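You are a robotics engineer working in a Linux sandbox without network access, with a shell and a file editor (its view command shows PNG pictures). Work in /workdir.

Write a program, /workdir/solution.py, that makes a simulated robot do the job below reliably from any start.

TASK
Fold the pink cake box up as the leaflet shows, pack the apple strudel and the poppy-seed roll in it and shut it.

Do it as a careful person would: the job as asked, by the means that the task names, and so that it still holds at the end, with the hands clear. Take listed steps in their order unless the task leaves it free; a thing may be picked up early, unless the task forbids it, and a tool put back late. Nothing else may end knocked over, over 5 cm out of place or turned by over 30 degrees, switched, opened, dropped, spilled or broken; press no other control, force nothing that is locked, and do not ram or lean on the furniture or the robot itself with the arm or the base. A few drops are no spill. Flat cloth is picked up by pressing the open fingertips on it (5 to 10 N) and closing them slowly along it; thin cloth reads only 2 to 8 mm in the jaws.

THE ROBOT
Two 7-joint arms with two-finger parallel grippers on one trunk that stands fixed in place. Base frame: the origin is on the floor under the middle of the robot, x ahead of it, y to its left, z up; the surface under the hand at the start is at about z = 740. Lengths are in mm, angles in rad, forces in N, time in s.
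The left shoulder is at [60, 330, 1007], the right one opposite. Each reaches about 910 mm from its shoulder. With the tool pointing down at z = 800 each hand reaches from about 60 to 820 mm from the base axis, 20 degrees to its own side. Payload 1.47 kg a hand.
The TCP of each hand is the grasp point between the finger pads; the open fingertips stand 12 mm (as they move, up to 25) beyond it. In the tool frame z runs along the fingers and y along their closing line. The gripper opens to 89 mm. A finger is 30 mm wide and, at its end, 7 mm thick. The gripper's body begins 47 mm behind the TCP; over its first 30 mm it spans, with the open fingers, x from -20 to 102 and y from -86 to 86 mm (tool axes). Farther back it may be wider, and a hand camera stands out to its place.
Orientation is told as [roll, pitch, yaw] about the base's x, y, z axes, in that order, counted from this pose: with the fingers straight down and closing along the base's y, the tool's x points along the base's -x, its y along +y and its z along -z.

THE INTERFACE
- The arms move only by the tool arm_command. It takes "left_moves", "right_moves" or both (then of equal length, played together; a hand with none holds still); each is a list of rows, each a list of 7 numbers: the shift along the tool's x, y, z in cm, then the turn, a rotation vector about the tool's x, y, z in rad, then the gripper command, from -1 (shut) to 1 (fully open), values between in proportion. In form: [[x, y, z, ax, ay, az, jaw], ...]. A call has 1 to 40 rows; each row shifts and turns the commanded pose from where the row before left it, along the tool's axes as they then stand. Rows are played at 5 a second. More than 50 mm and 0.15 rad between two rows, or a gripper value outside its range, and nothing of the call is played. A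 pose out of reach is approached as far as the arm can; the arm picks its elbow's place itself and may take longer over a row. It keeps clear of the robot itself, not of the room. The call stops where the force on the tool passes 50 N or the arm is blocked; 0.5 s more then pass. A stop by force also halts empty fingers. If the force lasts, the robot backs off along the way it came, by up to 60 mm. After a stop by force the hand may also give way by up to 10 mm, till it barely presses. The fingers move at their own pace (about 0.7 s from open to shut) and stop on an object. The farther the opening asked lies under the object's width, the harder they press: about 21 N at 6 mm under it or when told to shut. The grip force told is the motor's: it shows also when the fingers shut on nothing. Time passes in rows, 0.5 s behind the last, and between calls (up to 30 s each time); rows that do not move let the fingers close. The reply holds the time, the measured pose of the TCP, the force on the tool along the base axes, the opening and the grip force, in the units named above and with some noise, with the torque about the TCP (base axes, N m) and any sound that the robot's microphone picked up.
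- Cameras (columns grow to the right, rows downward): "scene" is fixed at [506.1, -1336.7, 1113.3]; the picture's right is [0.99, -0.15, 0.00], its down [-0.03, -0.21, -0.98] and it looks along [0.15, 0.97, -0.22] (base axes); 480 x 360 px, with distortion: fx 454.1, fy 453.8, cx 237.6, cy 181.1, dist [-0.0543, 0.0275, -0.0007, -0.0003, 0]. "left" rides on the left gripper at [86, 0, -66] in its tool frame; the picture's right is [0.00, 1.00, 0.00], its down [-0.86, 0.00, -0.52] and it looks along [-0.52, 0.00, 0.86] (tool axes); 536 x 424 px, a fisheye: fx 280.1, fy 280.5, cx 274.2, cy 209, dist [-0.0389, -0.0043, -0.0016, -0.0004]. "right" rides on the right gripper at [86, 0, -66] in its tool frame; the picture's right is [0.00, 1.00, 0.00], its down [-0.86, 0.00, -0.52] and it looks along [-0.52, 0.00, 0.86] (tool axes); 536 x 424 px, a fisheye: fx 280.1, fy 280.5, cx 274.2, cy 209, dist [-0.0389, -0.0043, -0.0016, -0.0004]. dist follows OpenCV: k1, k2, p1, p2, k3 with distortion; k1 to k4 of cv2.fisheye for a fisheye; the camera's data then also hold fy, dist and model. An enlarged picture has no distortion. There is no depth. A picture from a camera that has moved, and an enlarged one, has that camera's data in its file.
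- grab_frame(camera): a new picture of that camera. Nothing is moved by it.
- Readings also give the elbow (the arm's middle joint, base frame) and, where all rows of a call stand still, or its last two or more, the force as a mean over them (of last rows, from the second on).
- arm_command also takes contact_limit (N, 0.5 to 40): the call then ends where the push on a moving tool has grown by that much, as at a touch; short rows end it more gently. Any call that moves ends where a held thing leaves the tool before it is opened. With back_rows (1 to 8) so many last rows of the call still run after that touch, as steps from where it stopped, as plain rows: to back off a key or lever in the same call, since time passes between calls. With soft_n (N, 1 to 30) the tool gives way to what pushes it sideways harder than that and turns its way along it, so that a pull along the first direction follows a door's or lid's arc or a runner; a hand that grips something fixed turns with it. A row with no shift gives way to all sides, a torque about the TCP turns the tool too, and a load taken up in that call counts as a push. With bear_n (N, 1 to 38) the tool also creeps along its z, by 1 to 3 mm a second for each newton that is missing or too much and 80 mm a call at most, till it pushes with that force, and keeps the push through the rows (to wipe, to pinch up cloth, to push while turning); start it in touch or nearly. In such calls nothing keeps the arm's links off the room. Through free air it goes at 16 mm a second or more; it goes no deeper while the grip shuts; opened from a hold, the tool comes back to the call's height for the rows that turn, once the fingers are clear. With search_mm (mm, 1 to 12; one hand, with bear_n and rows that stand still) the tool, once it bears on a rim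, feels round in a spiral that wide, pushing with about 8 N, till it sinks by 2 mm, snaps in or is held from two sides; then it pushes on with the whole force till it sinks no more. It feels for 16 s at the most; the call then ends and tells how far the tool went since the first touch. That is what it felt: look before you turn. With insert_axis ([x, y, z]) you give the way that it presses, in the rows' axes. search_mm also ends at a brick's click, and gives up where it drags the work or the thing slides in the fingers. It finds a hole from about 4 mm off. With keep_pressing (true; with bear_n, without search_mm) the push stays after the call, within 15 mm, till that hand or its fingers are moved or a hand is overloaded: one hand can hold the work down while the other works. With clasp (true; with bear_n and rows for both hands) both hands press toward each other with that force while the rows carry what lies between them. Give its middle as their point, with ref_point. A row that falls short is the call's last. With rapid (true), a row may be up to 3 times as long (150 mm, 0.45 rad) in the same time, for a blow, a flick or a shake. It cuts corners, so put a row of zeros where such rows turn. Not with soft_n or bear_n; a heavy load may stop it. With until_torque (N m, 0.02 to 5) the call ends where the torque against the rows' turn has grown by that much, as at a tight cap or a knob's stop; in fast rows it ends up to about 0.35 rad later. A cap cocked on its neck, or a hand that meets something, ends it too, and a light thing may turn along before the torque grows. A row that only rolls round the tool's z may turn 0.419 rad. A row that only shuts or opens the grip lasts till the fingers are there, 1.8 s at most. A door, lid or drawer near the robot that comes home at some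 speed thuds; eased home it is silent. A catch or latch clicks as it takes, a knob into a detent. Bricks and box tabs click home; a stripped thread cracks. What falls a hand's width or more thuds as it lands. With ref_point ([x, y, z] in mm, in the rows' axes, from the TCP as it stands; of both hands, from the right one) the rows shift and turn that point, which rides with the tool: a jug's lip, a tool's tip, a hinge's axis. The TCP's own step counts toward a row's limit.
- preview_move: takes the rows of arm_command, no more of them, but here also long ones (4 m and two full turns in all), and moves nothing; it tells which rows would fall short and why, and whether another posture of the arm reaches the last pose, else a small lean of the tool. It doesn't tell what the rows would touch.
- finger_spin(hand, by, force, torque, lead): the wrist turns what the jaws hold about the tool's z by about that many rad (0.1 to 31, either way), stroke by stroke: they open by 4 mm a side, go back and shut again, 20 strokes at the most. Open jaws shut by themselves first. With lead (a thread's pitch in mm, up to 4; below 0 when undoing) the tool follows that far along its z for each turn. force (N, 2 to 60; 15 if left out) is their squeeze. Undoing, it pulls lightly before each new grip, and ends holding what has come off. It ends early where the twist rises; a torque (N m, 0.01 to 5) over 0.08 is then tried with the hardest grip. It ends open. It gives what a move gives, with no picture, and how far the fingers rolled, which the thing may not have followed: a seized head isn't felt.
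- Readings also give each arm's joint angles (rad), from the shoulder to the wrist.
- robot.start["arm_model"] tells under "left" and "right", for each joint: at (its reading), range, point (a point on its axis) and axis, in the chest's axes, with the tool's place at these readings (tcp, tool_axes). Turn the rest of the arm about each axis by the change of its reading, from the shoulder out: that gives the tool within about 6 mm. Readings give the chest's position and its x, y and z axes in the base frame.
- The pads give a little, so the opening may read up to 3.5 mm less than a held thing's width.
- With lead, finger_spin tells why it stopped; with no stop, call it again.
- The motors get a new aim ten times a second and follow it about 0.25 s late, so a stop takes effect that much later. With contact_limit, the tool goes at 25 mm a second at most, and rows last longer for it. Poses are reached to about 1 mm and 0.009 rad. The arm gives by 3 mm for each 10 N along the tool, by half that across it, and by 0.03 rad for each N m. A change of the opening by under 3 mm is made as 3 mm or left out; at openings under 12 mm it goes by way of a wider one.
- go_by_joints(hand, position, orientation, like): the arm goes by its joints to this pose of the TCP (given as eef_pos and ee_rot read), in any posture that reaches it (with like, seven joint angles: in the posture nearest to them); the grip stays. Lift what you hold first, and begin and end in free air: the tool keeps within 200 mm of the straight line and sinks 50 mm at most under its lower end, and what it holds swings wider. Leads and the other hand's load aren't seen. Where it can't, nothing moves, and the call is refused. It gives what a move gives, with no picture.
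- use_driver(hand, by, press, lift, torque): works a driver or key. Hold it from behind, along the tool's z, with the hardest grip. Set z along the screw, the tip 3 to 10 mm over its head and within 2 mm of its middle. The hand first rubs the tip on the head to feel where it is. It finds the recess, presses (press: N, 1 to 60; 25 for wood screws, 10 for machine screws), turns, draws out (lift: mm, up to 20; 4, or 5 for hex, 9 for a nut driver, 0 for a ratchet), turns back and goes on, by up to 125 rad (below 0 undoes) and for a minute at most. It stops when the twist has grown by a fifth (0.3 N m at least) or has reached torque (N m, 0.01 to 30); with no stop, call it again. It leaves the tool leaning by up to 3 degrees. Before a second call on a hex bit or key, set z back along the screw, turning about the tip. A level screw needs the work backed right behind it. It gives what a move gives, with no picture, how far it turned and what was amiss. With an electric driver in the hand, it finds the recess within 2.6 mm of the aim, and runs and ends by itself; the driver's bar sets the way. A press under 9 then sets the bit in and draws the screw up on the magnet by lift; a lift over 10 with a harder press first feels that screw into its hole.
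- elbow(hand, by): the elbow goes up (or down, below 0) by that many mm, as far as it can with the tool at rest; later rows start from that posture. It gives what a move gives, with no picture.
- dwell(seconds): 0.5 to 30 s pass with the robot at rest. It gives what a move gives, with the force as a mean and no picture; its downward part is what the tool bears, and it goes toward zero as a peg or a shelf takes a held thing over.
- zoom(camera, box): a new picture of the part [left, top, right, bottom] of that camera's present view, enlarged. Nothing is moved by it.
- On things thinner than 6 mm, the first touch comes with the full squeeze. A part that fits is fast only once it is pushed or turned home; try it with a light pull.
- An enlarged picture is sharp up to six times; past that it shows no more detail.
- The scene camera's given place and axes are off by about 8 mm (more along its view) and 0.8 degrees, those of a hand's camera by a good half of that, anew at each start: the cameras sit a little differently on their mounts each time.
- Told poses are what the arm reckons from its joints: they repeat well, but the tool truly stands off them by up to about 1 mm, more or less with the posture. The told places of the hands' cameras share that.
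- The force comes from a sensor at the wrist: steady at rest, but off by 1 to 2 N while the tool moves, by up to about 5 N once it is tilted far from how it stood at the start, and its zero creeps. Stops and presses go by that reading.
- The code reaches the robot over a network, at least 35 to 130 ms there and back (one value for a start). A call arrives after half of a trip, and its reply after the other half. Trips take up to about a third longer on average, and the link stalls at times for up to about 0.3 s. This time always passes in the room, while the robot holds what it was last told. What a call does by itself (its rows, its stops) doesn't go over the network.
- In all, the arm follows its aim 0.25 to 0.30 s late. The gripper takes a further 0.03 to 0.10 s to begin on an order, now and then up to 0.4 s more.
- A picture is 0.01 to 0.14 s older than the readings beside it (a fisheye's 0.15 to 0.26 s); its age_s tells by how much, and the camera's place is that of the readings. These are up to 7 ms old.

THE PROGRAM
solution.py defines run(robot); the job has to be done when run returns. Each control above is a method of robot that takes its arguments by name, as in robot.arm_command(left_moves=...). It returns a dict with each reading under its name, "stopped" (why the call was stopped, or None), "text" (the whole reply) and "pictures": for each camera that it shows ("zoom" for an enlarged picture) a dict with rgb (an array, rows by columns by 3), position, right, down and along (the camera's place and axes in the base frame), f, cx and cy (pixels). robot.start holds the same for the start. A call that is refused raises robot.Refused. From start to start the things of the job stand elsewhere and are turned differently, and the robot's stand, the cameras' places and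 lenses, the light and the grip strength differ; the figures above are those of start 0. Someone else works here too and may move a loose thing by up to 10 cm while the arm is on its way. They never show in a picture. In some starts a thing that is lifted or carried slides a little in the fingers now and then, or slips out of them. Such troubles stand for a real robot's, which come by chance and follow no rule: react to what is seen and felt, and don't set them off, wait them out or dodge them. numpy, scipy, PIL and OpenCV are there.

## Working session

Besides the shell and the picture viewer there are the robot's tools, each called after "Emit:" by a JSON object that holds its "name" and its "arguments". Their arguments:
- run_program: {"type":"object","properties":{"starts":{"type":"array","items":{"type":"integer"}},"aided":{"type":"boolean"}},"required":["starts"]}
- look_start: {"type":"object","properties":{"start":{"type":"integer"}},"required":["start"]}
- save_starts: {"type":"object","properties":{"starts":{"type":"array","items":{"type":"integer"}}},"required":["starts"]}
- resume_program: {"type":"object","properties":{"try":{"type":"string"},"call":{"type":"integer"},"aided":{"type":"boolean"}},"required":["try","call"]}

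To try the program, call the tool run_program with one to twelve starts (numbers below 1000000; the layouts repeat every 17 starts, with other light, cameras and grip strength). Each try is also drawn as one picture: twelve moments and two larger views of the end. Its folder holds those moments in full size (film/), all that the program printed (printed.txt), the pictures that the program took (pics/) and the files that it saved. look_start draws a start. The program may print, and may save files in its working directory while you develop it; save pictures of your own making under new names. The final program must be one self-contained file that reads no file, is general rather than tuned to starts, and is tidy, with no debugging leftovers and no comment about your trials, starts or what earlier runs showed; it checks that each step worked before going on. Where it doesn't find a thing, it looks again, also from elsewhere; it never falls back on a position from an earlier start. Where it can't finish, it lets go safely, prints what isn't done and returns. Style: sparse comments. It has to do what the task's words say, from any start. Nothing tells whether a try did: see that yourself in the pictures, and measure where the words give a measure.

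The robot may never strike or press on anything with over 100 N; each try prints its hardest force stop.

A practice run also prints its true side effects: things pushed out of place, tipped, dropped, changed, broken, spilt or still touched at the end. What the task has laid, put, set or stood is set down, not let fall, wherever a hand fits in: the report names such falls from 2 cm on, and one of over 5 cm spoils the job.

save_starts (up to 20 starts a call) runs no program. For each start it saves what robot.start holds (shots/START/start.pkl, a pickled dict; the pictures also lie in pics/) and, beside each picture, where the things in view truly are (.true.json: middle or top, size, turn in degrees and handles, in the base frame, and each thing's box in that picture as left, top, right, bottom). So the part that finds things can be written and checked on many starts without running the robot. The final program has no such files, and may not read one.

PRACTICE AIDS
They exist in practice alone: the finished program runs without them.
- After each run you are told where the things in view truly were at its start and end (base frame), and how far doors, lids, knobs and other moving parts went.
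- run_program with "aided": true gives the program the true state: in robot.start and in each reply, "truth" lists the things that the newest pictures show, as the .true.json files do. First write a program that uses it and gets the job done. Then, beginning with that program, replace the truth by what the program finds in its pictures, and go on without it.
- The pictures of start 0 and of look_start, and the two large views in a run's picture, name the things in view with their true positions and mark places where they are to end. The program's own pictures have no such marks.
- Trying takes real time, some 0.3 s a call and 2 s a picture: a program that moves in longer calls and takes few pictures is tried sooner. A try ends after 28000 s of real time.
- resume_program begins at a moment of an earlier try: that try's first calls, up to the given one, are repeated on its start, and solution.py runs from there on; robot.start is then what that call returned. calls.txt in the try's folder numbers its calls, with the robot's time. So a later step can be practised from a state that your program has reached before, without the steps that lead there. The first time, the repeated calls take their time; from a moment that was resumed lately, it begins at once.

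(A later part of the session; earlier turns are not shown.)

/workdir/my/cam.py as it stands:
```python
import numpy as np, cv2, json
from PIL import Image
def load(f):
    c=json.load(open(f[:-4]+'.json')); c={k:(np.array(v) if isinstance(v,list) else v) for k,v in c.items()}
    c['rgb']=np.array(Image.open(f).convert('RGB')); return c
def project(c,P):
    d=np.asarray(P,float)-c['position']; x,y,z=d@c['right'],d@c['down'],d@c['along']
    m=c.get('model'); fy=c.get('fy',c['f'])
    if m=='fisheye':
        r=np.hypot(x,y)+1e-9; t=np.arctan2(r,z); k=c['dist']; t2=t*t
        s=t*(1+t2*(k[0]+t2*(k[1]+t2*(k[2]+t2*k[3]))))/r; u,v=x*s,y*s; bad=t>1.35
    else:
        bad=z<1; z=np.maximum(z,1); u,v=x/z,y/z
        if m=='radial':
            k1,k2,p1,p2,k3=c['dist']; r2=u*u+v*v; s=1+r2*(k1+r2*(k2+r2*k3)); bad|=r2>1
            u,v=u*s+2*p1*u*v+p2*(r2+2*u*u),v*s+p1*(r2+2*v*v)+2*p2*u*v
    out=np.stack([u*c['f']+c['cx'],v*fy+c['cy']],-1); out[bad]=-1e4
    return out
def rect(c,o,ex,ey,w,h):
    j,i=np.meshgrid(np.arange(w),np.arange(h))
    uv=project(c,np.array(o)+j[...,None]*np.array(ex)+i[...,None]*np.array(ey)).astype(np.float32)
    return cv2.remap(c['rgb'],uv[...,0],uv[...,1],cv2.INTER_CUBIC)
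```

```bash
cd /workdir; sed -n 331,654p my/c_job.py
```

```text
        go((first[0] - 6 * inward, *first[1:]), first, raising(0, 42, 1), *[raising(a, 57, 2.3) for a in range(8, 90, 10)])
        dbg(self, 'front up', 'left')
        go(straddle(68, 69, force=2 * Z - 2 * inward), straddle(64, 62, force=4 * Z))
        go(*[straddle(64, 62, y, 4 * Z) for y in (75, 86, 97, 108, 108)])
        dbg(self, 'open', 'left')
        for group in (((60, 52, 108), (59, 42, 106), (60, 33, 103)), ((63, 24, 101), (65, 16, 100), (67, 8, 100))):
            go(*[straddle(*p, 3 * Z) for p in group], step=5)
        for rise in (7, 9, 11):
            # Rising as they close, the fingers ease the tabs over the floor.
            go(*[straddle(y, 5 + rise * s, 100 + s, (2 + 5 * s) * (inward - 0.4 * Z))
                 for y, s in ((71, 0), (75, 0.2), (78, 0.4), (80, 0.6), (83, 0.8), (86, 0.9), (89, 1), (89, 1))])
            dbg(self, 'down', 'left')
            go(*[straddle(93, 10, 93)] * 4)
            go(*[straddle(93, 5, 93, f * Z) for f in (12, 22, 30, 30)])
            dbg(self, 'pinched', 'left')
            self.locked = self.width('left') < 11
            if self.locked and self.clicks >= 2:
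                break
            go(*[straddle(64, 8, 104)] * 3)
        if not self.locked:
            go(straddle(64, 80, 104))
            raise Upset('the tabs are not in their slots')
        go(*[straddle(84, 8, 104)] * 3, straddle(84, 65, 104), *[straddle(92, 65)] * 3)
        go(straddle(92, 53), *[straddle(92, 50, force=f * Z) for f in (10, 20, 28, 28, 28)])
        dbg(self, 'seated', 'left')
        go(straddle(92, 53), straddle(92, 130))

    def fold_near_wing(self, more):
        box = self.box
        inward, ahead = box.way(1, 0), box.way(0, 1)
        R = leaning(leaning(upright(-ahead), ahead, self.lean_along('left', box.at(-40, -212, 0), ahead, 20)), inward, 5)
        self.ready('left', (box.at(-140, -190, 140), R, 0), (40, -232), 25, 7 * inward)
        self.fold_over('left', 'near wing', Crease(box.at(-87, -205, 0), inward, 39), R, 158 + more)

    def fold_far_wing(self, more):
        box = self.box
        inward, back = box.way(-1, 0), box.way(0, -1)
        R = leaning(leaning(upright(back), back, 15), inward, 12)
        self.ready('right', (box.at(140, -270, 140), R, 0), (-30, -185), 25, 7 * inward)
        self.fold_over('right', 'far wing', Crease(box.at(87, -210, 0), inward, 39), R, 158 + more, 50 * back)

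    def fold_flap(self, more):
        box = self.box
        inward = box.way(0, 1)
        R = leaning(leaning(upright(box.way(1, 0)), box.way(-1, 0), 17), inward, 5)
        self.ready('right', (box.at(-25, -380, 140), R, 0), (-30, -185), 25, 7 * inward)
        self.fold_over('right', 'flap', Crease(box.at(-25, -327.5, 0), inward, 39.5), R, 130 + more)

    def behind_lid(self, hinge, angle, radius, lean):
        """The right fingers' leading corner on a circle round the hinge (y, z), with the tool leaning back."""
        back = self.box.way(0, -1)
        R = leaning(upright(back), back, lean)
        return self.box.at(0, hinge[0] - radius * cos(angle), hinge[1] + radius * sin(angle)) - R @ vec(-15, 0, tip_length(0)), R, 0

    def raise_lid(self, more):
        """Swings the lid up and creases the back wall against the ears."""
        box = self.box
        inward = box.way(0, 1)
        R = leaning(upright(-inward), inward, 3)
        self.ready('right', (box.at(0, -355, 140), R, 0), (-20, 40), 22, 4 * inward)
        if box.angles['lid'] < 5:
            self.pry_up('right', Crease(box.at(0, -144.5, 0), inward, 184.5), R, 10, 150, gap=28, least=-1)
        lid, wall = partial(self.behind_lid, (-146, 1.5)), partial(self.behind_lid, (-96.5, 1.5))
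        self.go('right', lid(20, 235, 25), lid(7, 215, 35), lid(8.5, 165, 40), *[lid(a, 160, 45) for a in range(16, 80, 10)],
                lid(76, 42, 42), step=15)
        dbg(self, 'lid up', 'right')
        self.go('right', *[wall(a, np.interp(a, (40, 60), (74, 79)), np.interp(a, (40, 96), (42, 25)))
                           for a in (44, 52, 60, 68, 76, 84, 90, 96)], step=6)
        dbg(self, 'wall up', 'right')
        self.wait(5)
        self.go('right', *[wall(a, 81, 35) for a in (80, 65, 50)], wall(25, 160, 40), wall(34, 235, 30), wall(47, 340, 15))

    def lower_lid(self):
        """Pushes the back wall up and the lid over until the wings are in, while the left fingers keep the box from sliding."""
        box = self.box
        ahead = box.way(0, 1)
        R = leaning(upright(box.way(1, 0)), ahead, 30)
        lid, wall, top = (partial(self.behind_lid, hinge) for hinge in ((-138, 27), (-96.5, 1.5), (-96.5, 51)))
        self.travel('right', lid(60, 320, 20))
        stop = box.at(0, 99, 38) - tip_corner(R, -ahead), R, 0
        self.lower('left', stop)
        self.confirm(self.box, self.look('left'))
        self.go('left', stop)
        self.go('right', lid(35, 260, 35), lid(35, 230, 35))
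        self.go('right', lid(40, 150, 45), *[lid(a, 150, 45) for a in range(50, 91, 10)], lid(88, 42, 35), step=15)
        dbg(self, 'lid up', 'right')
        self.go('right', *[wall(a, 80, np.interp(a, (60, 116), (35, 10))) for a in (66, 74, 82, 90, 96, 102, 108, 112, 116)], step=8)
        dbg(self, 'wall up', 'right')
        self.go('right', top(152, 43, 10), top(158, 46, 10), step=4)
        dbg(self, 'lid down', 'right')

    def fork(self, ajar, bend):
        """The left fingers astride the flap's crease: one tip on the lid, the other on the flap."""
        lid, flap = self.box.way(0, cos(ajar)) + sin(ajar) * Z, self.box.way(0, cos(bend - ajar)) - sin(bend - ajar) * Z
        hinge = self.box.way(1, 0)
        on_flap = 24 * flap + CARD / 2 * np.cross(hinge, flap)
        on_lid = CARD / 2 * np.cross(hinge, lid)
        along = (on_flap - on_lid) @ lid
        on_lid += (along - np.sqrt(FORK ** 2 - (on_flap - on_lid) @ (on_flap - on_lid) + along ** 2)) * lid
        across = unit(on_lid - on_flap)
        R = np.array([hinge, across, np.cross(hinge, across)]).T
        return self.box.at(0, -96.5, 49.5) + 183 * lid + (on_lid + on_flap) / 2 - tip_length(FORK) * R[:, 2], R, FORK

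    def tuck_flap(self):
        """The left hand takes the lid over and tucks the flap in, while the right one backs the box."""
        ahead, bend = self.box.way(0, 1), min(50, self.box.angles['flap'] - 20)
        self.shift('left', 45 * ahead + 70 * Z)
        self.go('left', raised(self.fork(30, bend), 50))
        self.go('left', *[self.fork(ajar, bend) for ajar in (30, 26, 22, 18)], step=10)
        dbg(self, 'forked', 'left')
        wall = partial(self.behind_lid, (-96.5, 1.5))
        self.go('right', wall(95, 90, 15), wall(75, 70, 25), wall(70, 42, 25), wall(86, 40, 25), step=10)
        dbg(self, 'backed', 'right')
        self.go('left', *[self.fork(18, b) for b in np.linspace(bend, 110, 8)])
        dbg(self, 'bent', 'left')
        self.go('left', *[self.fork(ajar, 110) for ajar in (16, 14, 12, 10.5, 9.5)])
        dbg(self, 'tucked', 'left')
        self.go('left', *[self.fork(*pose) for pose in ((9.5, 95), (9, 80), (8.5, 65), (7.5, 50), (6, 35), (4, 20))])
        dbg(self, 'free', 'left')

    def shut_lid(self, more):
        if self.box.angles['lid'] < 78:
            self.lower_lid()
            self.tuck_flap()
        else:
            self.park('right')
            self.travel('left', self.fork(40, 15))
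            self.go('left', self.fork(15, 15))
        self.go('left', self.fork(0, 15), *[self.against('left', self.fork(-2, 15), (3 + more / 2) * Z)] * 2, step=6)
        self.wait(20)
        dbg(self, 'pressed', 'left')
        self.go('left', self.fork(4, 15), step=4)
        dbg(self, 'released', 'left')
        self.shift('right', 15 * self.box.way(0, -1))
        dbg(self, 'unbacked', 'right')


class Packing(Folding):
    """Carries the pastries low with the left hand, in a grip too light to dent them."""

    def gripping(self):
        forces = []
        for _ in range(4):
            self.wait(0.5)
            forces.append(self.now['left_finger_force'])
        print('   grip', self.width('left'), np.round(np.mean(forces), 1), self.force('left'))
        return np.mean(forces) > 0.7 and abs(self.width('left') - GRIP) < 6

    def check_hold(self, hand):
        """A soft thing in a light grip is at times told as lost while it is still there."""
        if hand == 'left' and self.aim[hand][2] == GRIP and not self.gripping():
            raise Upset('the pastry is not in the fingers')

    def tool_for(self, place, yaw, pitch):
        """Tool axes for a grip across a pastry, pitched along it and rolled as far as the reach needs, and that roll."""
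        along, across = turn(Z, yaw).T[:2]
        wrist = (place - self.arm['left'].shoulder) * vec(1, 1, 0) - 271 * sin(pitch) * along
        inward = -across * np.sign(across @ wrist + 1e-9)
        roll = next((a for a in range(25) if np.linalg.norm(wrist + 271 * sin(a) * inward) < 700), 25)
        return leaning(leaning(upright(along), -along, pitch), inward, roll), roll

    def touch_down(self, pose, leeway, **options):
        """Lowers the hand to the pose, or until it is borne a little above it."""
        for allowed in (3, 3, leeway):
            try:
                return self.go('left', pose, **options)
            except Upset:
                short = self.aim['left'][0][2] - pose[0][2]
                self.shift('left', 1.5 * Z)
                if short < allowed:
                    return
        raise Upset('something is in the way of the fingers')

    def pack(self, pastry, y):
        box, slot = self.box, self.box.at(0, y, 0)
        if pastry.way(1, 0) @ (pastry.origin - self.arm['left'].shoulder) < 0:
            pastry.yaw += 180
        pastry.yaw = (pastry.yaw + 180) % 360 - 180
        leans = [(self.lean_needed('left', p, 695), along) for p, along in ((pastry.origin, pastry.way(1, 0)), (slot, box.way(1, 0)))]
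        pitch = max(-lean * way @ along for (way, lean), along in leans)
        reach = 12 - 15 * sin(pitch) - 33 * sin(self.tool_for(pastry.origin, pastry.yaw, pitch)[1]) - tip_length(GRIP)

        def hand(place, yaw, height=None, opening=GRIP):
            """The pose in which the pastry lies at the place, or is carried over it at the height."""
            R, roll = self.tool_for(place, yaw, pitch)
            if height is not None:
                place = vec(*place[:2], COUNTER + height + 26 * sin(roll))
            return place + 15 * Z + reach * R[:, 2], R, opening

        def between(start, end):
            return [hand(start[0] + s * (end[0] - start[0]), start[1] + s * (end[1] - start[1]), CARRIED) for s in np.linspace(0, 1, 7)]

        def set_down(place, yaw):
            self.go('left', raised(hand(place, yaw), 22), step=8, contact_limit=2.5)
            self.touch_down(hand(place, yaw), 20, step=2, contact_limit=2)
            dbg(self, 'down', 'left')
            pastry.origin, pastry.yaw = place, yaw

        self.travel('left', hand(pastry.origin, pastry.yaw, 150, 68))
        self.go('left', hand(pastry.origin, pastry.yaw, 100, 68))
        self.confirm(pastry, self.look('left'), 2.5)
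        home = pastry.origin, pastry.yaw
        self.go('left', hand(*home, 70, 68))
        self.touch_down(hand(*home, opening=68), 15, contact_limit=3)
        try:
            self.go('left', (*self.aim['left'][:2], GRIP))
            if not self.gripping():
                raise Upset(f'the {pastry.name} is not in the fingers')
            self.go('left', raised(self.aim['left'], 12), hand(*home, CARRIED), step=12)
            self.go('left', *between(home, (slot, box.yaw)), step=25)
            pastry.origin, pastry.yaw = held = box.at(0, y, CARRIED), box.yaw
            view = self.look('left')
            self.confirm(pastry, view, 4)
            ahead = (pastry.origin - held[0]) @ box.way(1, 0)
            ahead -= np.clip(ahead, -3, 3)
            view.known = view.known * (1 - cv2.dilate(view.draw(pastry), np.ones((15, 15))))
            self.confirm(box, view)
            self.go('left', hand(box.at(-ahead, y, 0), box.yaw, CARRIED))
            set_down(box.at(-ahead, y, CARD), box.yaw)
        except Upset:
            p, R, _ = self.aim['left']
            if self.gripping():
                self.go('left', *between((p, np.degrees(np.arctan2(R[1, 0], R[0, 0]))), home), step=25)
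                set_down(*home)
            raise
        finally:
            self.go('left', (*self.aim['left'][:2], 60))
            self.wait(0.5)
            self.shift('left', 45 * Z, step=15)
            self.shift('left', 70 * Z)

    def packed(self, pastry, y):
        x, at, _ = self.box.local(pastry.origin)
        return abs(x) < 10 and abs(at - y) < 10 and abs(sin(pastry.yaw - self.box.yaw)) < 0.12


class Job(Packing):
    def attempt(self, action):
        for attempt in range(4):
            try:
                if attempt:
                    self.clear()
                return action()
            except Upset as upset:
                print('Once more:', upset)
        raise Failed('a step kept going wrong')

    def work(self, action, least, *folds):
        """Repeats the action until the folds are seen to stand at the least angle, harder where they fell a little short."""
        more = 0
        for attempt in range(6):
            try:
                if attempt:
                    self.clear()
                    self.inspect(*folds)
                    short = least - min(self.box.angles[panels[0]] for panels in folds)
                    if short <= 0:
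                        return
                    more += 5 * (short < 15)
                if attempt < 5:
                    if not self.box.angles['lid']:
                        self.place(self.goal, 12 if attempt else 25)
                    action(more)
            except Upset as upset:
                print('Once more:', upset)
        raise Failed(f'the {folds[0][0]} does not stay folded')

    def move_box(self, reach, nearest):
        """Slides the box to where both hands reach it and `reach` mm ahead of it are clear of the pastries' board."""
        board = min(p.at(x, y, 0)[1] for p in self.pastries for x in (-95, 95) for y in (-33, 33))
        # A panel that ends flush with the counter gives the fingers no purchase: it must overhang or lie well inside.
        self.goal = Frame(self.edge + (105 if self.edge > 385 else 178), min(nearest, board - reach), 0)
        self.place(self.goal)

    def lay_out(self):
        self.survey()
        self.calibrate('right')
        self.move_box(228, -200)
        self.calibrate('left')
        self.inspect()

    def fold_tray(self):
        for name in SIDES:
            self.work(partial(self.fold_side, name), 80, [name + ' side'])
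        for end in ('back', 'front'):
            self.work(partial(self.fold_ears, end), EAR_FOLDED, *[[f'{name} {end} ear'] for name in SIDES])
        for _ in range(3):
            if not self.locked:
                self.work(self.fold_front, 80, FRONT)
        if not self.locked:
            raise Failed("the front wall's tabs do not go into their slots")
        self.box.angles.update(dict.fromkeys((*FRONT, 'near side', 'far side', 'near front ear', 'far front ear'), 90.0))

    def fold_lid(self):
        self.attempt(partial(self.move_box, 120, -120))
        self.work(self.fold_near_wing, 86, ['near wing'])
        self.work(self.fold_far_wing, 86, ['far wing'])
        self.work(self.fold_flap, 62, ['flap'])
        self.work(self.raise_lid, 15, BACK)

    def pack_all(self):
        def pack(pastry, y):
            for _ in range(3):
                self.inspect()
                self.find(pastry)
                if self.packed(pastry, y):
                    return
                self.pack(pastry, y)
            raise Upset(f'the {pastry.name} does not lie in its place')

        self.pastries.sort(key=lambda p: np.linalg.norm(p.origin - self.arm['left'].shoulder))
        for pastry, y in zip(self.pastries, (-42, 32)):
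            self.attempt(partial(pack, pastry, y))

    def shut(self):
        self.attempt(self.inspect)
        self.work(self.shut_lid, 86, BACK)

    def let_go(self):
        for step in (self.clear, *[partial(self.park, hand) for hand in HANDS]):
            try:
                step()
            except Upset as upset:
                print('While drawing back:', upset)
```

View /workdir/my/leaf.png

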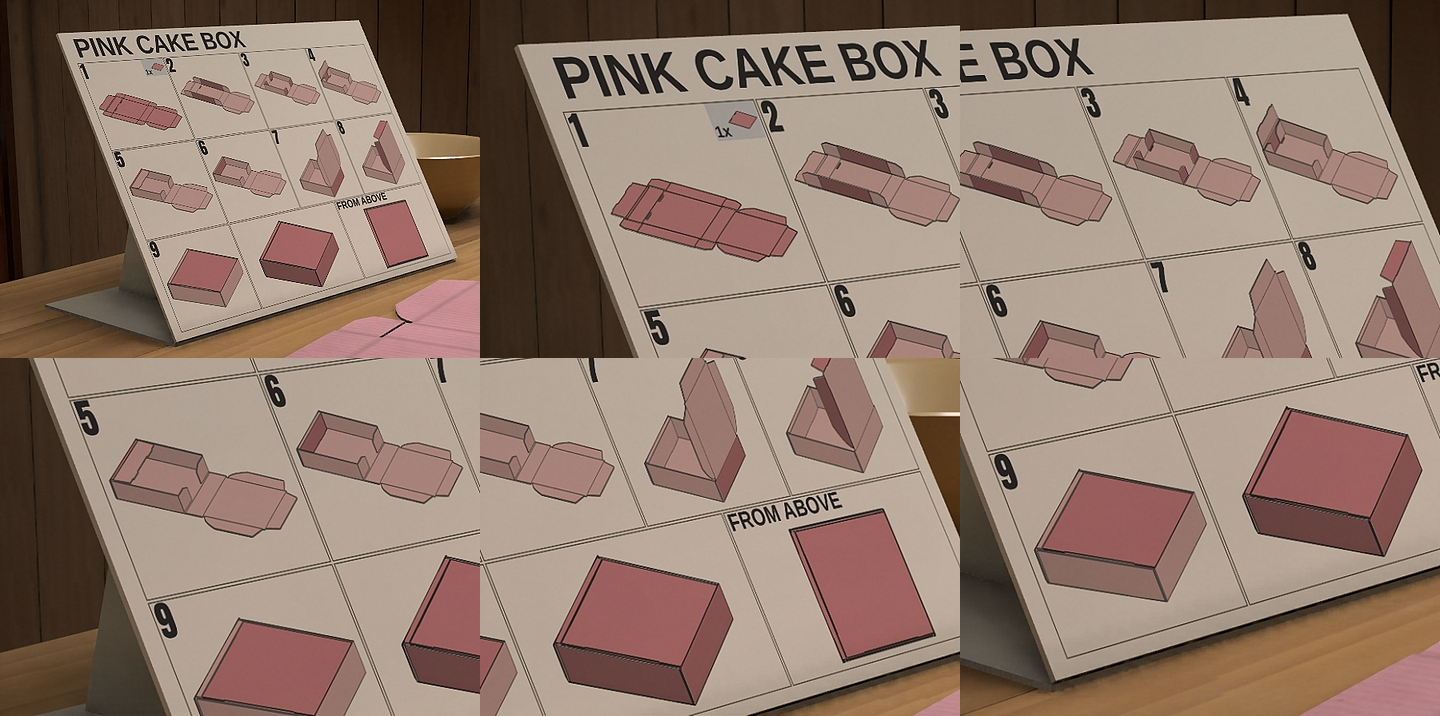

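```bash
cd /workdir; tail -75 runs/070_start6/printed.txt | cut -c1-260; ls runs/070_start6 | head -100 | tr '\n' ' '
```

```text
344 seated p=[ 6.4 88.6 77.6] e=[ 3.9 -7.3 23.5] F=[-1.  -0.3 28.2] w=0.0 innerwall=85 walltop=94 |515 -198 0
    v23 pink  share=0.96 doubt=1.0 err=[-0.2  0.3  0.5] inner wall=90/85
365 dragged p=[  2.  126.7  27.4] e=[ 2.1 -0.8  3.7] F=[-0.1 -3.5  8.9] w=0.0  |515 -143 1
    v24 pink  share=0.96 doubt=1.0 err=[-0.3  1.1 -0.1] inner wall=90/85
383 dragged p=[ 1.7 74.  27.3] e=[1.7 0.1 3.6] F=[ 0.5 -3.4  7.8] w=0.0 fwall=89 |512 -126 1
    v25 pink  share=0.94 doubt=1.0 err=[0.2 0.4 0.3] inner wall=90/85
407 hold p=[  39.9 -225.7   30.3] e=[12.2 -1.7 18.3] F=[ 5.7  0.2 25.7] w=0.0  |512 -126 1
    v26 pink  share=1.01 doubt=1.1 err=[-0.8 -0.4  0.1]
414 pried p=[-110.3 -201.6   60.2] e=[-12.4  -3.4   6. ] F=[-14.    3.1   9.6] w=0.0 3.4 Rlidwing=53 |513 -126 1
425 over p=[ -58.6 -204.    44.2] e=[-0.9 -2.1  4.3] F=[-1.1 -2.6  3. ] w=0.0 Rlidwing=156 |513 -126 1
    v27 pink  share=1.00 doubt=1.0 err=[0.1 0.3 0.1] inner wall=90/85
451 hold p=[ -28.  -187.5   30.8] e=[-0.9 -8.4 25.5] F=[-6.   1.  23.2] w=0.0 Rlidwing=91 |513 -127 1
    v28 pink  share=1.06 doubt=0.8 err=[ 0.4 -0.6  0.2]
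458 pried p=[ 106.3 -201.5   59.6] e=[ 9.2 -1.6 10.2] F=[11.9 -1.9  8.4] w=0.0 3.6 Llidwing=56 |513 -127 1
469 over p=[  54.9 -250.    42.3] e=[1.7 1.3 3.2] F=[2.7 1.1 2.9] w=0.0 Llidwing=157 |514 -127 1
    v29 pink  share=0.98 doubt=1.0 err=[-0.4  0.  -0. ] inner wall=90/85
496 hold p=[ -28.1 -187.7   30.7] e=[ 6.1 -3.  24.6] F=[-0.9  7.7 24.3] w=0.0 Llidwing=92 |514 -127 1
    v30 pink  share=1.04 doubt=1.1 err=[-0.8 -0.8 -0. ]
504 pried p=[ -17.8 -348.5   61. ] e=[ 2.3 -8.   8.6] F=[ -0.3 -11.1  10.6] w=0.0 4.2 lidflap=60 |514 -127 1
515 over p=[ -18.  -305.3   53.6] e=[ 0.5 -0.1  0.9] F=[ 1.  -1.5  2.1] w=0.0 lidflap=136 |514 -127 1
    v31 pink  share=0.99 doubt=1.0 err=[ 0.4  0.3 -0. ] inner wall=90/86
540 hold p=[-17.6  37.   30.6] e=[ 5.6 -2.4 17. ] F=[-0.3  4.5 22.4] w=0.0 lidflap=79 |514 -126 1
    v32 pink  share=0.93 doubt=1.3 err=[-1.3  0.2 -0.1]
548 pried p=[  -0.6 -246.5  186.4] e=[ 1.6 -2.5  5.3] F=[ 0.8 -5.5  7.5] w=0.0 1.4 lid=62 |514 -126 1
557 lid up p=[   0.  -185.6   50.5] e=[ 0.  -2.   0.2] F=[-0.3 -4.6  0.3] w=0.0 bwall=9 |514 -126 1
561 wall up p=[  -0.2 -112.5   96.9] e=[-0.2 -0.3  1.1] F=[ 0.4 -2.1  1.6] w=0.0 lid=58 Rbear=88 bwall=70 Lbear=89 |514 -126 1
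    v33 pink  share=0.89 doubt=1.2 err=[0.3 1.1 0. ] inner wall=90/86 lid=34/28
    v34 pink  share=1.00 doubt=1.1 err=[0.3 0.6 0.1] inner wall=90/86
    v35 poppy share=0.80 doubt=1.5 err=[-0.5 -1.9  0. ] 0
    v35 poppy share=0.43 doubt=2.1 err=[  0.6   7.2 -14. ] 1
    v36 poppy share=0.89 doubt=1.0 err=[0.2 0.6 0. ] 0
   grip 46.0 3.2 [ 0.3 -0.1  0.9]
    v37 poppy share=0.58 doubt=2.3 err=[-2.2 -1.4  1. ] 0
    v37 pink  share=0.87 doubt=1.3 err=[-1.1 -1.1 -0.1]
  STOP stopped in row 11 (left hand): the force on the tool changed by as much as was asked; the commanded pose now lies on the row's line, as far along as the tool got
623 down p=[ -0.3 -41.6  33.1] e=[ 0.   0.2 -0.4] F=[ 0.4 -0.  -1.7] w=45.6 lid=28 Rbear=85 bwall=30 Lbear=86 |513 -126 1
    v38 pink  share=0.99 doubt=1.1 err=[0.1 1.1 0.1] inner wall=90/86
    v39 poppy share=0.87 doubt=1.3 err=[1.9 1.7 0. ] -0
    v40 pink  share=0.99 doubt=1.1 err=[0.  1.  0.1] inner wall=90/86
    v41 apple share=0.87 doubt=1.3 err=[-0.9  4.4  0. ] 1
    v41 apple share=0.57 doubt=1.8 err=[ -1.2   8.2 -14. ] 1
    v42 apple share=0.66 doubt=1.1 err=[-0.6  0.4  0. ] 0
   grip 47.2 3.8 [-0.1  0.6  2.3]
  STOP stopped in row 5 (left hand): the held thing left the tool; the commanded pose is now the measured one
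   grip 45.6 0.0 [ 0.2  0.1 -0.5]
   grip 45.6 0.0 [ 0.   0.1 -0.6]
Once more: the pastry is not in the fingers
    v43 pink  share=0.98 doubt=1.1 err=[0.4 1.  0.1] inner wall=90/86
    v44 apple share=0.83 doubt=1.3 err=[-1.4  4.3  0. ] 0
    v44 apple share=0.55 doubt=1.7 err=[ -1.9   8.4 -14. ] 0
    v45 apple share=0.66 doubt=1.1 err=[-0.5  0.3  0. ] 0
   grip 47.2 3.8 [0.1 0.3 2. ]
  STOP stopped in row 4 (left hand): the held thing left the tool; the commanded pose is now the measured one
   grip 45.6 0.1 [ 0.2  0.1 -0.4]
   grip 45.6 0.0 [ 0.2  0.3 -0.5]
Once more: the pastry is not in the fingers
    v46 pink  share=0.97 doubt=1.1 err=[0.1 0.8 0.1] inner wall=90/86
    v47 apple share=0.84 doubt=1.3 err=[-1.   3.9  0. ] -0
    v47 apple share=0.60 doubt=1.6 err=[ -1.6   7.9 -14. ] -0
    v48 apple share=0.67 doubt=1.1 err=[-0.   0.2  0. ] -0
   grip 46.8 3.4 [-0.2  0.4  1.8]
  STOP stopped in row 5 (left hand): the held thing left the tool; the commanded pose is now the measured one
   grip 45.6 0.0 [ 0.1  0.3 -0.5]
   grip 45.6 0.0 [ 0.   0.2 -0.5]
Once more: the pastry is not in the fingers
    v49 pink  share=0.99 doubt=1.1 err=[-0.1  1.3  0.1] inner wall=90/86
    v50 apple share=0.86 doubt=1.4 err=[-1.4  3.7  0. ] -0
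    v50 apple share=0.60 doubt=1.6 err=[ -1.8   7.2 -14. ] -0
    v51 apple share=0.67 doubt=1.1 err=[-0.2 -0.4  0. ] -0
   grip 46.8 3.6 [-0.2  0.3  2. ]
  STOP stopped in row 4 (left hand): the held thing left the tool; the commanded pose is now the measured one
   grip 45.6 0.1 [-0.3  0.5 -0.6]
   grip 45.6 0.0 [-0.2  0.5 -0.4]
Once more: the pastry is not in the fingers
Given up, as a step kept going wrong. Not done: packing the pastries; shutting the lid
calls.txt film film.png pics printed.txt solution.py t00050.0.state t00068.4.state t00086.1.state t00104.1.state t00128.7.state t00176.7.state t00218.0.state t00256.6.state t00298.4.state t00354.0.state t00372.4.state t00390.4.state t00436.1.state t00479.9.state t00526.9.state t00580.3.state t00583.4.state t00633.8.state t00648.0.state t00692.4.state t00740.2.state t00786.6.state v001.pkl v002.pkl v003.pkl v004.pkl v005.pkl v006.pkl v007.pkl v008.pkl v009.pkl v010.pkl v011.pkl v012.pkl v013.pkl v014.pkl v015.pkl v016.pkl v017.pkl v018.pkl v019.pkl v020.pkl v021.pkl v022.pkl v023.pkl v024.pkl v025.pkl v026.pkl v027.pkl v028.pkl v029.pkl v030.pkl v031.pkl v032.pkl v033.pkl v034.pkl v035.pkl v036.pkl v037.pkl v038.pkl v039.pkl v040.pkl v041.pkl v042.pkl v043.pkl v044.pkl v045.pkl v046.pkl v047.pkl v048.pkl v049.pkl v050.pkl v051.pkl 
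```

```bash
cd /workdir; head -60 runs/070_start4/printed.txt | cut -c1-230
```

```text
    v2 apple share=0.89 doubt=2.2 err=[-6.4 -7.9  0. ] 0
    v2 poppy share=0.84 doubt=2.7 err=[-5.7 -5.7  0. ] 0
    v5 pink  share=0.95 doubt=1.3 err=[-1.1  1.4 -0.5] mount=[-0.8  5.4  6.2 -0.2 -0.4 -0. ]
42 dragged p=[ 173.3 -239.2   26. ] e=[ 0.6 -0.2  1.2] F=[-1.8 -0.1  3.7] w=0.0  |613 -206 -29
    v6 pink  share=0.98 doubt=0.7 err=[-0.6  1.5 -0.5]
60 dragged p=[-126.4   81.5   26. ] e=[3.  1.8 4.9] F=[1.9 0.9 6. ] w=0.0  |546 -193 -20
    v7 pink  share=0.96 doubt=0.7 err=[-1.4  1.9 -0.7]
78 dragged p=[  99.8 -267.5   25.9] e=[0.6 0.3 1.2] F=[-2.9  0.2  5.4] w=0.0  |571 -201 -14
    v8 pink  share=0.96 doubt=0.6 err=[-0.6  2.2 -0.5]
96 dragged p=[-59.5 117.2  26.2] e=[3.1 0.7 4.5] F=[ 2.8 -0.   6.1] w=0.0  |537 -199 -9
    v9 pink  share=0.99 doubt=0.7 err=[-0.9  2.5 -1.2]
113 dragged p=[  57.4 -274.9   26.2] e=[ 0.4 -0.4  1.7] F=[-2.5 -0.4  5. ] w=0.0  |548 -201 -7
    v10 pink  share=0.97 doubt=0.6 err=[-0.6  2.4 -0.4]
129 dragged p=[  31.9 -276.3   26.1] e=[ 0.7 -0.1  1.8] F=[-1.8 -0.1  5.9] w=0.0  |557 -203 -5
    v11 pink  share=0.97 doubt=0.6 err=[-0.8  2.8 -0.5]
146 dragged p=[-27.4 128.4  26.2] e=[2.2 0.3 4.2] F=[2.1 0.2 4.9] w=0.0  |543 -201 -3
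    v12 pink  share=0.97 doubt=0.6 err=[-1.5  2.2 -0.5]
    v15 pink  share=0.99 doubt=1.2 err=[-2.4 -1.4 -0.3] mount=[-2.6 -4.  -0.9  0.  -0.5  0.2]
    v16 pink  share=0.96 doubt=0.6 err=[-1.4  2.2 -0.5]
194 hold p=[32.7 43.  31. ] e=[12.  -4.4 27.6] F=[ 5.6  0.7 26.1] w=0.0  |542 -201 -3
    v17 pink  share=0.97 doubt=1.1 err=[ 0.   1.2 -0.7]
Once more: the fingers did not catch the panel's edge
    v18 pink  share=0.97 doubt=0.6 err=[-0.9  2.1 -0.5]
219 dragged p=[  18.6 -277.3   26.1] e=[ 0.3 -0.5  1.8] F=[-2.4 -0.1  4.6] w=0.0  |546 -202 -2
    v19 pink  share=0.96 doubt=0.6 err=[-0.7  2.5 -0.5]
240 hold p=[32.3 42.8 31.2] e=[12.1 -3.7 27.3] F=[ 5.   1.5 26. ] w=0.0  |546 -202 -2
    v20 pink  share=1.00 doubt=1.1 err=[-0.1  1.7 -0.7]
Once more: the fingers did not catch the panel's edge
    v21 pink  share=0.96 doubt=0.6 err=[-1.6  2.1 -1.2]
266 dragged p=[ -8.4 130.6  26. ] e=[2.9 0.8 3.9] F=[2.3 0.5 5. ] w=0.0  |540 -202 0
    v22 pink  share=0.97 doubt=0.6 err=[-1.6  2.3 -1.2]
286 hold p=[32.3 42.7 31.1] e=[12.2 -3.8 26.7] F=[ 6.8  0.7 25.8] w=0.0  |540 -202 0
    v23 pink  share=1.01 doubt=1.1 err=[-1.1  1.3 -1.3]
Once more: the fingers did not catch the panel's edge
    v24 pink  share=0.97 doubt=0.6 err=[-1.2  2.6 -1.1]
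316 hold p=[32.5 42.7 31.1] e=[11.8 -4.3 26.4] F=[ 7.5 -1.2 24.5] w=0.0  |539 -202 0
    v25 pink  share=1.00 doubt=1.1 err=[-1.   1.6 -1.2]
324 pried p=[-116.    23.    66.5] e=[-4.4  0.9  0.4] F=[-12.1  -1.7   9.8] w=0.0 7.5 Rside=58 |541 -202 0
335 over p=[-51.  -40.6  43.8] e=[0.3 1.6 3.1] F=[-3.4  2.4  8.4] w=0.0 Rfear=-69 Rside=158 Rbear=-68 |541 -202 0
    v26 pink  share=0.98 doubt=0.7 err=[-0.8  2.1 -0.4] 
359 hold p=[-27.   42.4  31. ] e=[ 0.4 -7.9 21.3] F=[-6.5  1.7 25.1] w=0.0 Rfear=-36 Rside=91 Rbear=-36 |541 -202 0
    v27 pink  share=0.96 doubt=1.1 err=[-1.   3.4 -0.4]
366 pried p=[114.7  23.4  66.7] e=[ 9.5 -1.8 10.8] F=[ 9.9 -0.9  9. ] w=0.0 5.6 Lside=61 |540 -202 0
377 over p=[ 49.4 -41.3  42.3] e=[ 8.1 -0.6 10.8] F=[ 6.9 -0.1 12.6] w=0.0 Lbear=-77 Lside=160 Lfear=-77 |541 -202 0
    v28 pink  share=0.98 doubt=0.7 err=[-0.5  2.1 -0.6] 
399 hold p=[-27.6  42.3  30.9] e=[ 5.4 -6.  22.7] F=[-2.   1.9 25.9] w=0.0 Lbear=-42 Lside=92 Lfear=-42 |540 -202 0
    v29 pink  share=1.06 doubt=0.9 err=[ 0.3  0.9 -0.9]
406 ear p=[-70.8 -63.3  46. ] e=[ 0.5  0.7 -0.4] F=[ 0.4 -0.1  0.1] w=0.0 Rside=82 Rbear=168 |540 -202 0
415 ear p=[ 71.5 -64.2  45.8] e=[ 0.2 -0.2 -0.6] F=[-0.8  0.1  0.2] w=0.0 Lbear=163 Rbear=87 Lside=83 |541 -202 0
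    v30 pink  share=0.99 doubt=0.7 err=[-0.7  2.3 -0.5] near back ear=81/87 far back ear=81/87
442 hold p=[ -0.5 -53.4  29.3] e=[ 7.6 -0.3 15.6] F=[-0.9 -0.5 25.2] w=0.0 Lbear=87 |540 -202 0
    v31 pink  share=0.95 doubt=0.7 err=[-3.9 -1.4 -0.4]
450 ear p=[-66.7  65.7  45.5] e=[ 0.1  0.1 -0.9] F=[0.9 0.6 0.1] w=0.0 Rfear=167 |540 -202 0
459 ear p=[63.2 68.5 46.4] e=[0.2 0.4 0.5] F=[-0.2  0.2  0.7] w=0.0 Rfear=86 Lfear=159 |540 -202 0
    v32 pink  share=0.99 doubt=0.7 err=[-1.2  2.4 -0.5] near front ear=90/86 near back ear=81/87 far back ear=81/87
489 hold p=[  0.1 -54.1  29.2] e=[ 7.9 -0.9 15.4] F=[-0.3 -0.3 25. ] w=0.0 Lfear=84 |540 -202 0
    v33 pink  share=0.84 doubt=1.0 err=[-3.7  0.2  0.1]
495 pried p=[  5.9 173.6  71.1] e=[2.9 6.1 2.7] F=[0.7 7.9 6. ] w=0.0 4.4 innerwall=19 walltop=40 |540 -203 0
501 front up p=[  5.7  66.8 104.2] e=[ 0.4 -0.3  1.8] F=[1.4 1.4 2.7] w=0.0 Rfear=94 innerwall=14 fwall=91 Lfear=93 |540 -203 0
504 open p=[ 5.3 82.1 88.8] e=[-0.6 -2.6  3.3] F=[ 0.5 -0.6  4. ] w=44.1 Rfear=96 Rside=84 walltop=62 Lside=85 Lfear=95 |540 -203 0
```

```bash
cd /workdir; cat my/lay.py; ls shots; python3 - <<'EOF'
import json,glob
for s in range(17):
    T={}
    for f in glob.glob(f'shots/{s}/pics/*.true.json')+glob.glob(f'shots/{s}/*.true.json'):
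        d=json.load(open(f))
        for t in (d if isinstance(d,list) else d.get('things',d)):
            T[t['name']]=t
    print(s,' | '.join(f"{n[:8]} {t['centre'][0]:.0f} {t['centre'][1]:.0f} {t.get('yaw',0):.0f}" for n,t in sorted(T.items()) if 'centre' in t and not n.startswith('pink cake box ')))
EOF
```

```text
import json,numpy as np,cv2,sys
sys.path.insert(0,'my')
from cam import *
from PIL import Image,ImageDraw
ims=[]
for i in range(17):
    T={}
    for c in ['scene','left','right']:
        for t in json.load(open(f'shots/{i}/pics/000_{c}.true.json'))['things']: T[t['name']]=t
    b=T['pink cake box']; bo=T.get('cooling board',dict(centre=[0,0],yaw=0))
    s=f"{i:2d} box {b['centre'][:2]} {(b['yaw']+360)%360-180:.0f} board {bo['centre'][:2]} {bo['yaw']}"
    for n,t in T.items():
        if not n.startswith('pink') and n not in('cooling board','apple strudel','poppy-seed roll'): s+=f" | {n} {t.get('centre')} {t.get('size')} {t.get('yaw')}"
    print(s)
    out=None
    for c in('right','left'):
        cam=load(f'shots/{i}/pics/000_{c}.png')
        im=rect(cam,[1050,550,740],[0,-4,0],[-4,0,0],340,200)
        if out is None: out=im
        else: out[:,:120]=im[:,:120]
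    I=Image.fromarray(out); d=ImageDraw.Draw(I); d.text((2,2),str(i),fill=(255,255,0))
    for x in (400,500,600,700,800): d.line([0,(1050-x)/4,6,(1050-x)/4],fill=(0,255,0))
    d.line([137,0,137,200],fill=(0,255,0))
    ims.append(I)
M=Image.new('RGB',(340*4,200*5))
for k,I in enumerate(ims): M.paste(I,(k%4*340,k//4*200))
M.save('my/m.png')
0
1
10
11
12
13
14
15
16
2
3
4
5
6
7
8
9
0 apple st 800 210 -145 | cooling  765 186 -145 | pink cak 607 -113 175 | poppy-se 731 162 -145
1 apple st 693 117 153 | cooling  656 136 153 | pink cak 656 -212 -173 | poppy-se 619 155 153
2 apple st 463 154 -11 | cooling  504 146 -11 | pink cak 652 -252 179 | poppy-se 545 138 -11
3 apple st 696 137 -106 | cooling  684 97 -106 | pink cak 570 -228 152 | poppy-se 672 57 -106
4 apple st 565 192 -145 | cooling  530 167 -145 | pink cak 573 -182 139 | poppy-se 496 143 -145
5 apple st 613 208 -17 | cooling  653 196 -17 | pink cak 564 -291 -153 | poppy-se 693 184 -17
6 apple st 830 161 -180 | pink cak 588 -74 -169 | poppy-se 746 161 -180
7 apple st 701 249 -29 | pink cak 645 -90 -171 | poppy-se 774 208 -29
8 apple st 598 17 93 | cooling  596 59 93 | pink cak 637 -379 139 | poppy-se 594 101 93
9 apple st 715 288 -125 | pink cak 621 -102 -160 | poppy-se 667 219 -125
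10 apple st 711 74 178 | folded b 640 661 -91 | folded g 648 670 -89 | pink cak 547 -302 169 | poppy-se 627 77 178
11 apple st 594 257 1 | cooling  636 258 1 | leaven c 960 350 -90 | pink cak 560 -107 157 | poppy-se 678 259 1
12 apple st 583 194 48 | folded b 640 761 -91 | folded g 648 770 -89 | pink cak 641 -218 174 | poppy-se 639 256 48
13 apple st 615 191 129 | cooling  589 223 129 | pink cak 621 -140 144 | poppy-se 562 256 129
14 apple st 593 68 -4 | folded b 640 711 -91 | folded g 648 720 -89 | pink cak 572 -300 -179 | poppy-se 677 62 -4
15 apple st 695 54 110 | folded b 690 711 -91 | folded g 698 720 -89 | pink cak 631 -222 169 | poppy-se 667 133 110
16 apple st 514 87 40 | cooling  546 114 40 | pink cak 520 -252 177 | poppy-se 578 141 40
```

```bash
cd /workdir; sed -n 60,140p runs/070_start4/printed.txt | cut -c1-200 | grep -v '^    v'; grep -n "" runs/070_start4/calls.txt | sed -n 95,135p | cut -c1-200; python3 - <<'EOF'
import json
for t in json.load(open('shots/0/pics/000_scene.true.json'))['things']+json.load(open('shots/0/pics/000_left.true.json'))['things']:
    if 'board' in t['name']: print(t)
EOF
for r in runs/06[05]* runs/061* runs/059* runs/058* runs/057*; do echo $r; grep -h pried $r/printed.txt | head -2 | cut -c1-170; done
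```

```text
504 open p=[ 5.3 82.1 88.8] e=[-0.6 -2.6  3.3] F=[ 0.5 -0.6  4. ] w=44.1 Rfear=96 Rside=84 walltop=62 Lside=85 Lfear=95 |540 -203 0
  STOP stopped in row 6 (left hand): the held thing left the tool; the commanded pose is now the measured one
512 down p=[ 9.  96.9 41.1] e=[ 0.3 -1.2  0.1] F=[-0.7 -1.5  0.8] w=17.1 Rfear=90 Rside=90 innerwall=93 walltop=76 fwall=89 Lside=90 Lfear=90 |542 -193 -1 z=744.0 tilt=1
  SOUND heard: click, click
515 pinched p=[ 9.1 94.  31.7] e=[ 7.9 -4.6 24.4] F=[-2.4  4.6 29.7] w=9.1 innerwall=99 walltop=81 |543 -200 0
519 seated p=[ 7.5 88.8 76. ] e=[ 5.5 -7.7 22.6] F=[ 1.1 -1.7 25.4] w=0.0 innerwall=84 walltop=95 |542 -199 0
540 dragged p=[ -0.1 125.4  26. ] e=[ 0.5 -0.   2.5] F=[-1.9 -2.9  7.9] w=0.0 innerwall=86 walltop=93 |541 -141 1
558 dragged p=[ 1.5 71.7 26. ] e=[0.8 0.5 2.5] F=[-0.7 -0.9  5.9] w=0.0  |540 -129 1
581 hold p=[  39.2 -226.    29. ] e=[12.2 -2.4 18.4] F=[ 5.7 -0.4 25. ] w=0.0  |540 -129 1
588 pried p=[-111.7 -198.7   58.5] e=[-13.6  -3.4   4.7] F=[-15.3   4.5   9.7] w=0.0 3.9 Rlidwing=50 |541 -129 1
600 over p=[ -58.4 -201.7   43.7] e=[-1.2 -2.1  4.1] F=[-1.3 -1.4  3.9] w=0.0 Rlidwing=156 |541 -129 1
624 hold p=[ -28.8 -186.    31.2] e=[-0.4 -7.9 26.4] F=[-6.3  2.7 25.5] w=0.0 Rlidwing=91 |540 -129 1
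631 pried p=[ 106.1 -201.8   59.2] e=[ 9.  -1.7 10.3] F=[10.8 -0.6  7.7] w=0.0 4.6 Llidwing=58 |541 -129 1
642 over p=[  53.9 -251.    42.2] e=[2.1 0.1 3.3] F=[3.  0.7 2.4] w=0.0 Llidwing=157 |541 -129 1
666 hold p=[ -29.5 -186.8   31. ] e=[ 5.9 -3.1 25.7] F=[-1.3  7.4 25. ] w=0.0 Llidwing=91 |541 -129 1
672 pried p=[ -18.1 -349.1   60.1] e=[ 2.  -9.3  7.9] F=[ -1.8 -10.5  11.1] w=0.0 4.9 lidflap=61 |541 -129 1
683 over p=[ -17.8 -305.5   53.3] e=[ 0.4 -1.2  0.6] F=[ 0.2 -2.2  0.9] w=0.0 lidflap=137 |541 -129 1
709 hold p=[-17.4  37.4  30.9] e=[ 6.  -1.8 17.8] F=[-1.5  5.5 22.6] w=0.0 lidflap=79 |541 -129 1
717 pried p=[  -2.5 -245.9  186.1] e=[ 0.5 -2.   5.2] F=[ 0.4 -4.5  6.8] w=0.0 2.5 lid=62 |541 -129 1
726 lid up p=[  -0.2 -185.5   50.5] e=[-0.2 -1.9  0.2] F=[-1.  -3.6  1. ] w=0.0 lid=66 bwall=8 |541 -129 1
730 wall up p=[  -0.1 -115.3   98.3] e=[-0.1 -3.2  2.5] F=[-1.7 -6.2  3.3] w=0.0 Llidwing=89 lid=59 Rlidwing=89 Lbear=93 bwall=67 Rbear=93 |541 -129 1
   grip 46.7 2.5 [0.8 0.1 2.4]
  STOP stopped in row 11 (left hand): the force on the tool changed by as much as was asked; the commanded pose now lies on the row's line, as far along as the tool got
788 down p=[  1.7 -41.9  31.6] e=[-0.2  0.1 -0.5] F=[ 0.3  0.2 -1.3] w=46.4 lid=30 Lbear=87 bwall=31 Rbear=87 |541 -129 1
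   grip 46.4 2.3 [0.6 0.4 2.1]
845 down p=[ 0.4 31.8 30.4] e=[ 0.4 -0.2  1.1] F=[ 0.2 -0.  -0.3] w=46.4  |541 -129 1
892 lid up p=[   0.6 -165.7   80.3] e=[ 0.6 -0.  -0. ] F=[-0.3 -0.4  0.4] w=0.0 lid=37 bwall=42 |541 -129 1
895 wall up p=[  0.5 -80.8  95.4] e=[ 0.5 -0.4  0.6] F=[-0.  -0.6  1.3] w=0.0 lid=54 Lbear=90 bwall=90 Rbear=90 |541 -129 1
896 lid down p=[  0.3 -73.1  89.9] e=[ 0.3 -0.3  0.3] F=[ 0.4 -1.6  1.9] w=0.0 lid=65 |541 -129 1
902 forked p=[ -0.2  87.4 122.5] e=[-0.2  0.4 -0. ] F=[0.1 0.1 1.1] w=36.1 lid=71 |541 -129 1
906 backed p=[  -0.4 -123.4   57.1] e=[-0.4 -0.2 -0. ] F=[-0.4  0.1  0.5] w=0.0  |541 -129 1
908 bent p=[ -0.   72.5 111.5] e=[-0.   0.3 -0.2] F=[-0.1  2.   1.5] w=36.1 lidflap=100 lid=77 bwall=86 |541 -130 1
909 tucked p=[ 0.3 80.2 85.9] e=[ 0.3  0.6 -0.2] F=[0.3 1.6 1.2] w=36.1 lidflap=102 lid=84 |541 -130 1
911 free p=[ 0.1 96.3 84. ] e=[ 0.1  0.6 -0. ] F=[0.  0.6 1.3] w=35.7 lidflap=93 lid=86 bwall=90 |541 -130 1
934 pressed p=[-0.5 97.5 64.6] e=[ 0.3 -0.2  1.9] F=[0.6 0.4 4. ] w=36.1 lidflap=88 lid=92 |541 -130 1
936 released p=[-0.4 94.3 85.2] e=[-0.4 -0.3 -0.1] F=[0.1 0.7 0.6] w=35.7 bwall=87 |541 -130 1
936 unbacked p=[  -0.4 -137.6   57.2] e=[-0.4  0.6  0.1] F=[-0.2  0.3  0.9] w=0.0  |541 -130 1
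The box is folded, packed and shut.
95:95 168.9 s go_by_joints
96:96 170.0 s dwell
97:97 170.1 s grab_frame
98:98 174.4 s go_by_joints
99:99 176.0 s go_by_joints
100:100 177.1 s dwell
101:101 177.2 s grab_frame
102:102 180.6 s go_by_joints
103:103 182.2 s arm_command
104:104 185.0 s go_by_joints
105:105 187.4 s arm_command
106:106 188.4 s arm_command
107:107 191.2 s arm_command
108:108 192.8 s arm_command
109:109 193.8 s arm_command
110:110 194.9 s dwell
111:111 195.0 s grab_frame
112:112 197.9 s arm_command
113:113 199.0 s arm_command
114:114 200.4 s arm_command
115:115 202.1 s arm_command
116:116 204.1 s go_by_joints
117:117 206.6 s go_by_joints
118:118 208.4 s arm_command
119:119 209.4 s dwell
120:120 209.5 s grab_frame
121:121 211.9 s go_by_joints
122:122 213.7 s arm_command
123:123 214.9 s arm_command
124:124 217.7 s arm_command
125:125 219.4 s arm_command
126:126 221.1 s arm_command
127:127 223.2 s go_by_joints
128:128 224.8 s arm_command
129:129 225.8 s dwell
130:130 225.9 s grab_frame
131:131 228.5 s go_by_joints
132:132 230.3 s arm_command
133:133 233.2 s go_by_joints
134:134 234.9 s arm_command
135:135 237.8 s arm_command
{'name': 'cooling board', 'centre': [765.0, 186.0, 747.0], 'size': [150.0, 190.0, 14.0], 'yaw': -145.0, 'tilt': 0, 'foot_top_z': [740.0, 754.0], 'box': [208, 186, 276, 200]}
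{'name': 'cooling board', 'centre': [765.0, 186.0, 747.0], 'size': [150.0, 190.0, 14.0], 'yaw': -145.0, 'tilt': 0, 'foot_top_z': [740.0, 754.0], 'box': [210, 272, 340, 340]}
runs/060_start0
runs/065_start14
114 pried p=[-116.4   22.1   68. ] e=[-4.7 -0.3  1.8] F=[-9.9 -1.5  7.5] w=0.0 4.7 Rside=60 |539 -270 2
156 pried p=[112.5  22.6  67.7] e=[ 8.4 -2.5 11.4] F=[10.6 -0.7  9.1] w=0.0 6.1 Lside=61 |538 -270 2
runs/065_start6
109 pried p=[-115.8   22.3   67.7] e=[-4.7  0.3  1.6] F=[-11.4  -1.9   9.6] w=0.0 5.8 Rside=60 |542 -191 0
150 pried p=[114.6  23.3  67.2] e=[ 9.3 -2.  11.4] F=[11.3 -1.4  9.4] w=0.0 4.8 Lside=59 |543 -191 1
runs/061_start0
128 pried p=[-118.3   21.4   67. ] e=[-4.8 -0.7  0.9] F=[-11.1  -1.2   8.7] w=0.0 4.4 Rside=59 |530 -200 -1
172 pried p=[114.4  23.9  67.5] e=[ 9.3 -1.5 11.5] F=[11.5 -1.5  9.8] w=0.0 4.7 Lside=59 |529 -200 -1
runs/061_start6
129 pried p=[-117.6   22.3   67.5] e=[-4.5  0.1  1.4] F=[-10.   -1.    7.4] w=0.0 4.4 Rside=60 |539 -198 -1
172 pried p=[114.4  23.5  67.3] e=[ 9.2 -1.9 11.4] F=[11.1 -0.6  8.6] w=0.0 4.9 Lside=59 |539 -199 -1
runs/059_start25
runs/059_start32
runs/058_start15
runs/058_start8
runs/057_start0
runs/057_start6
```

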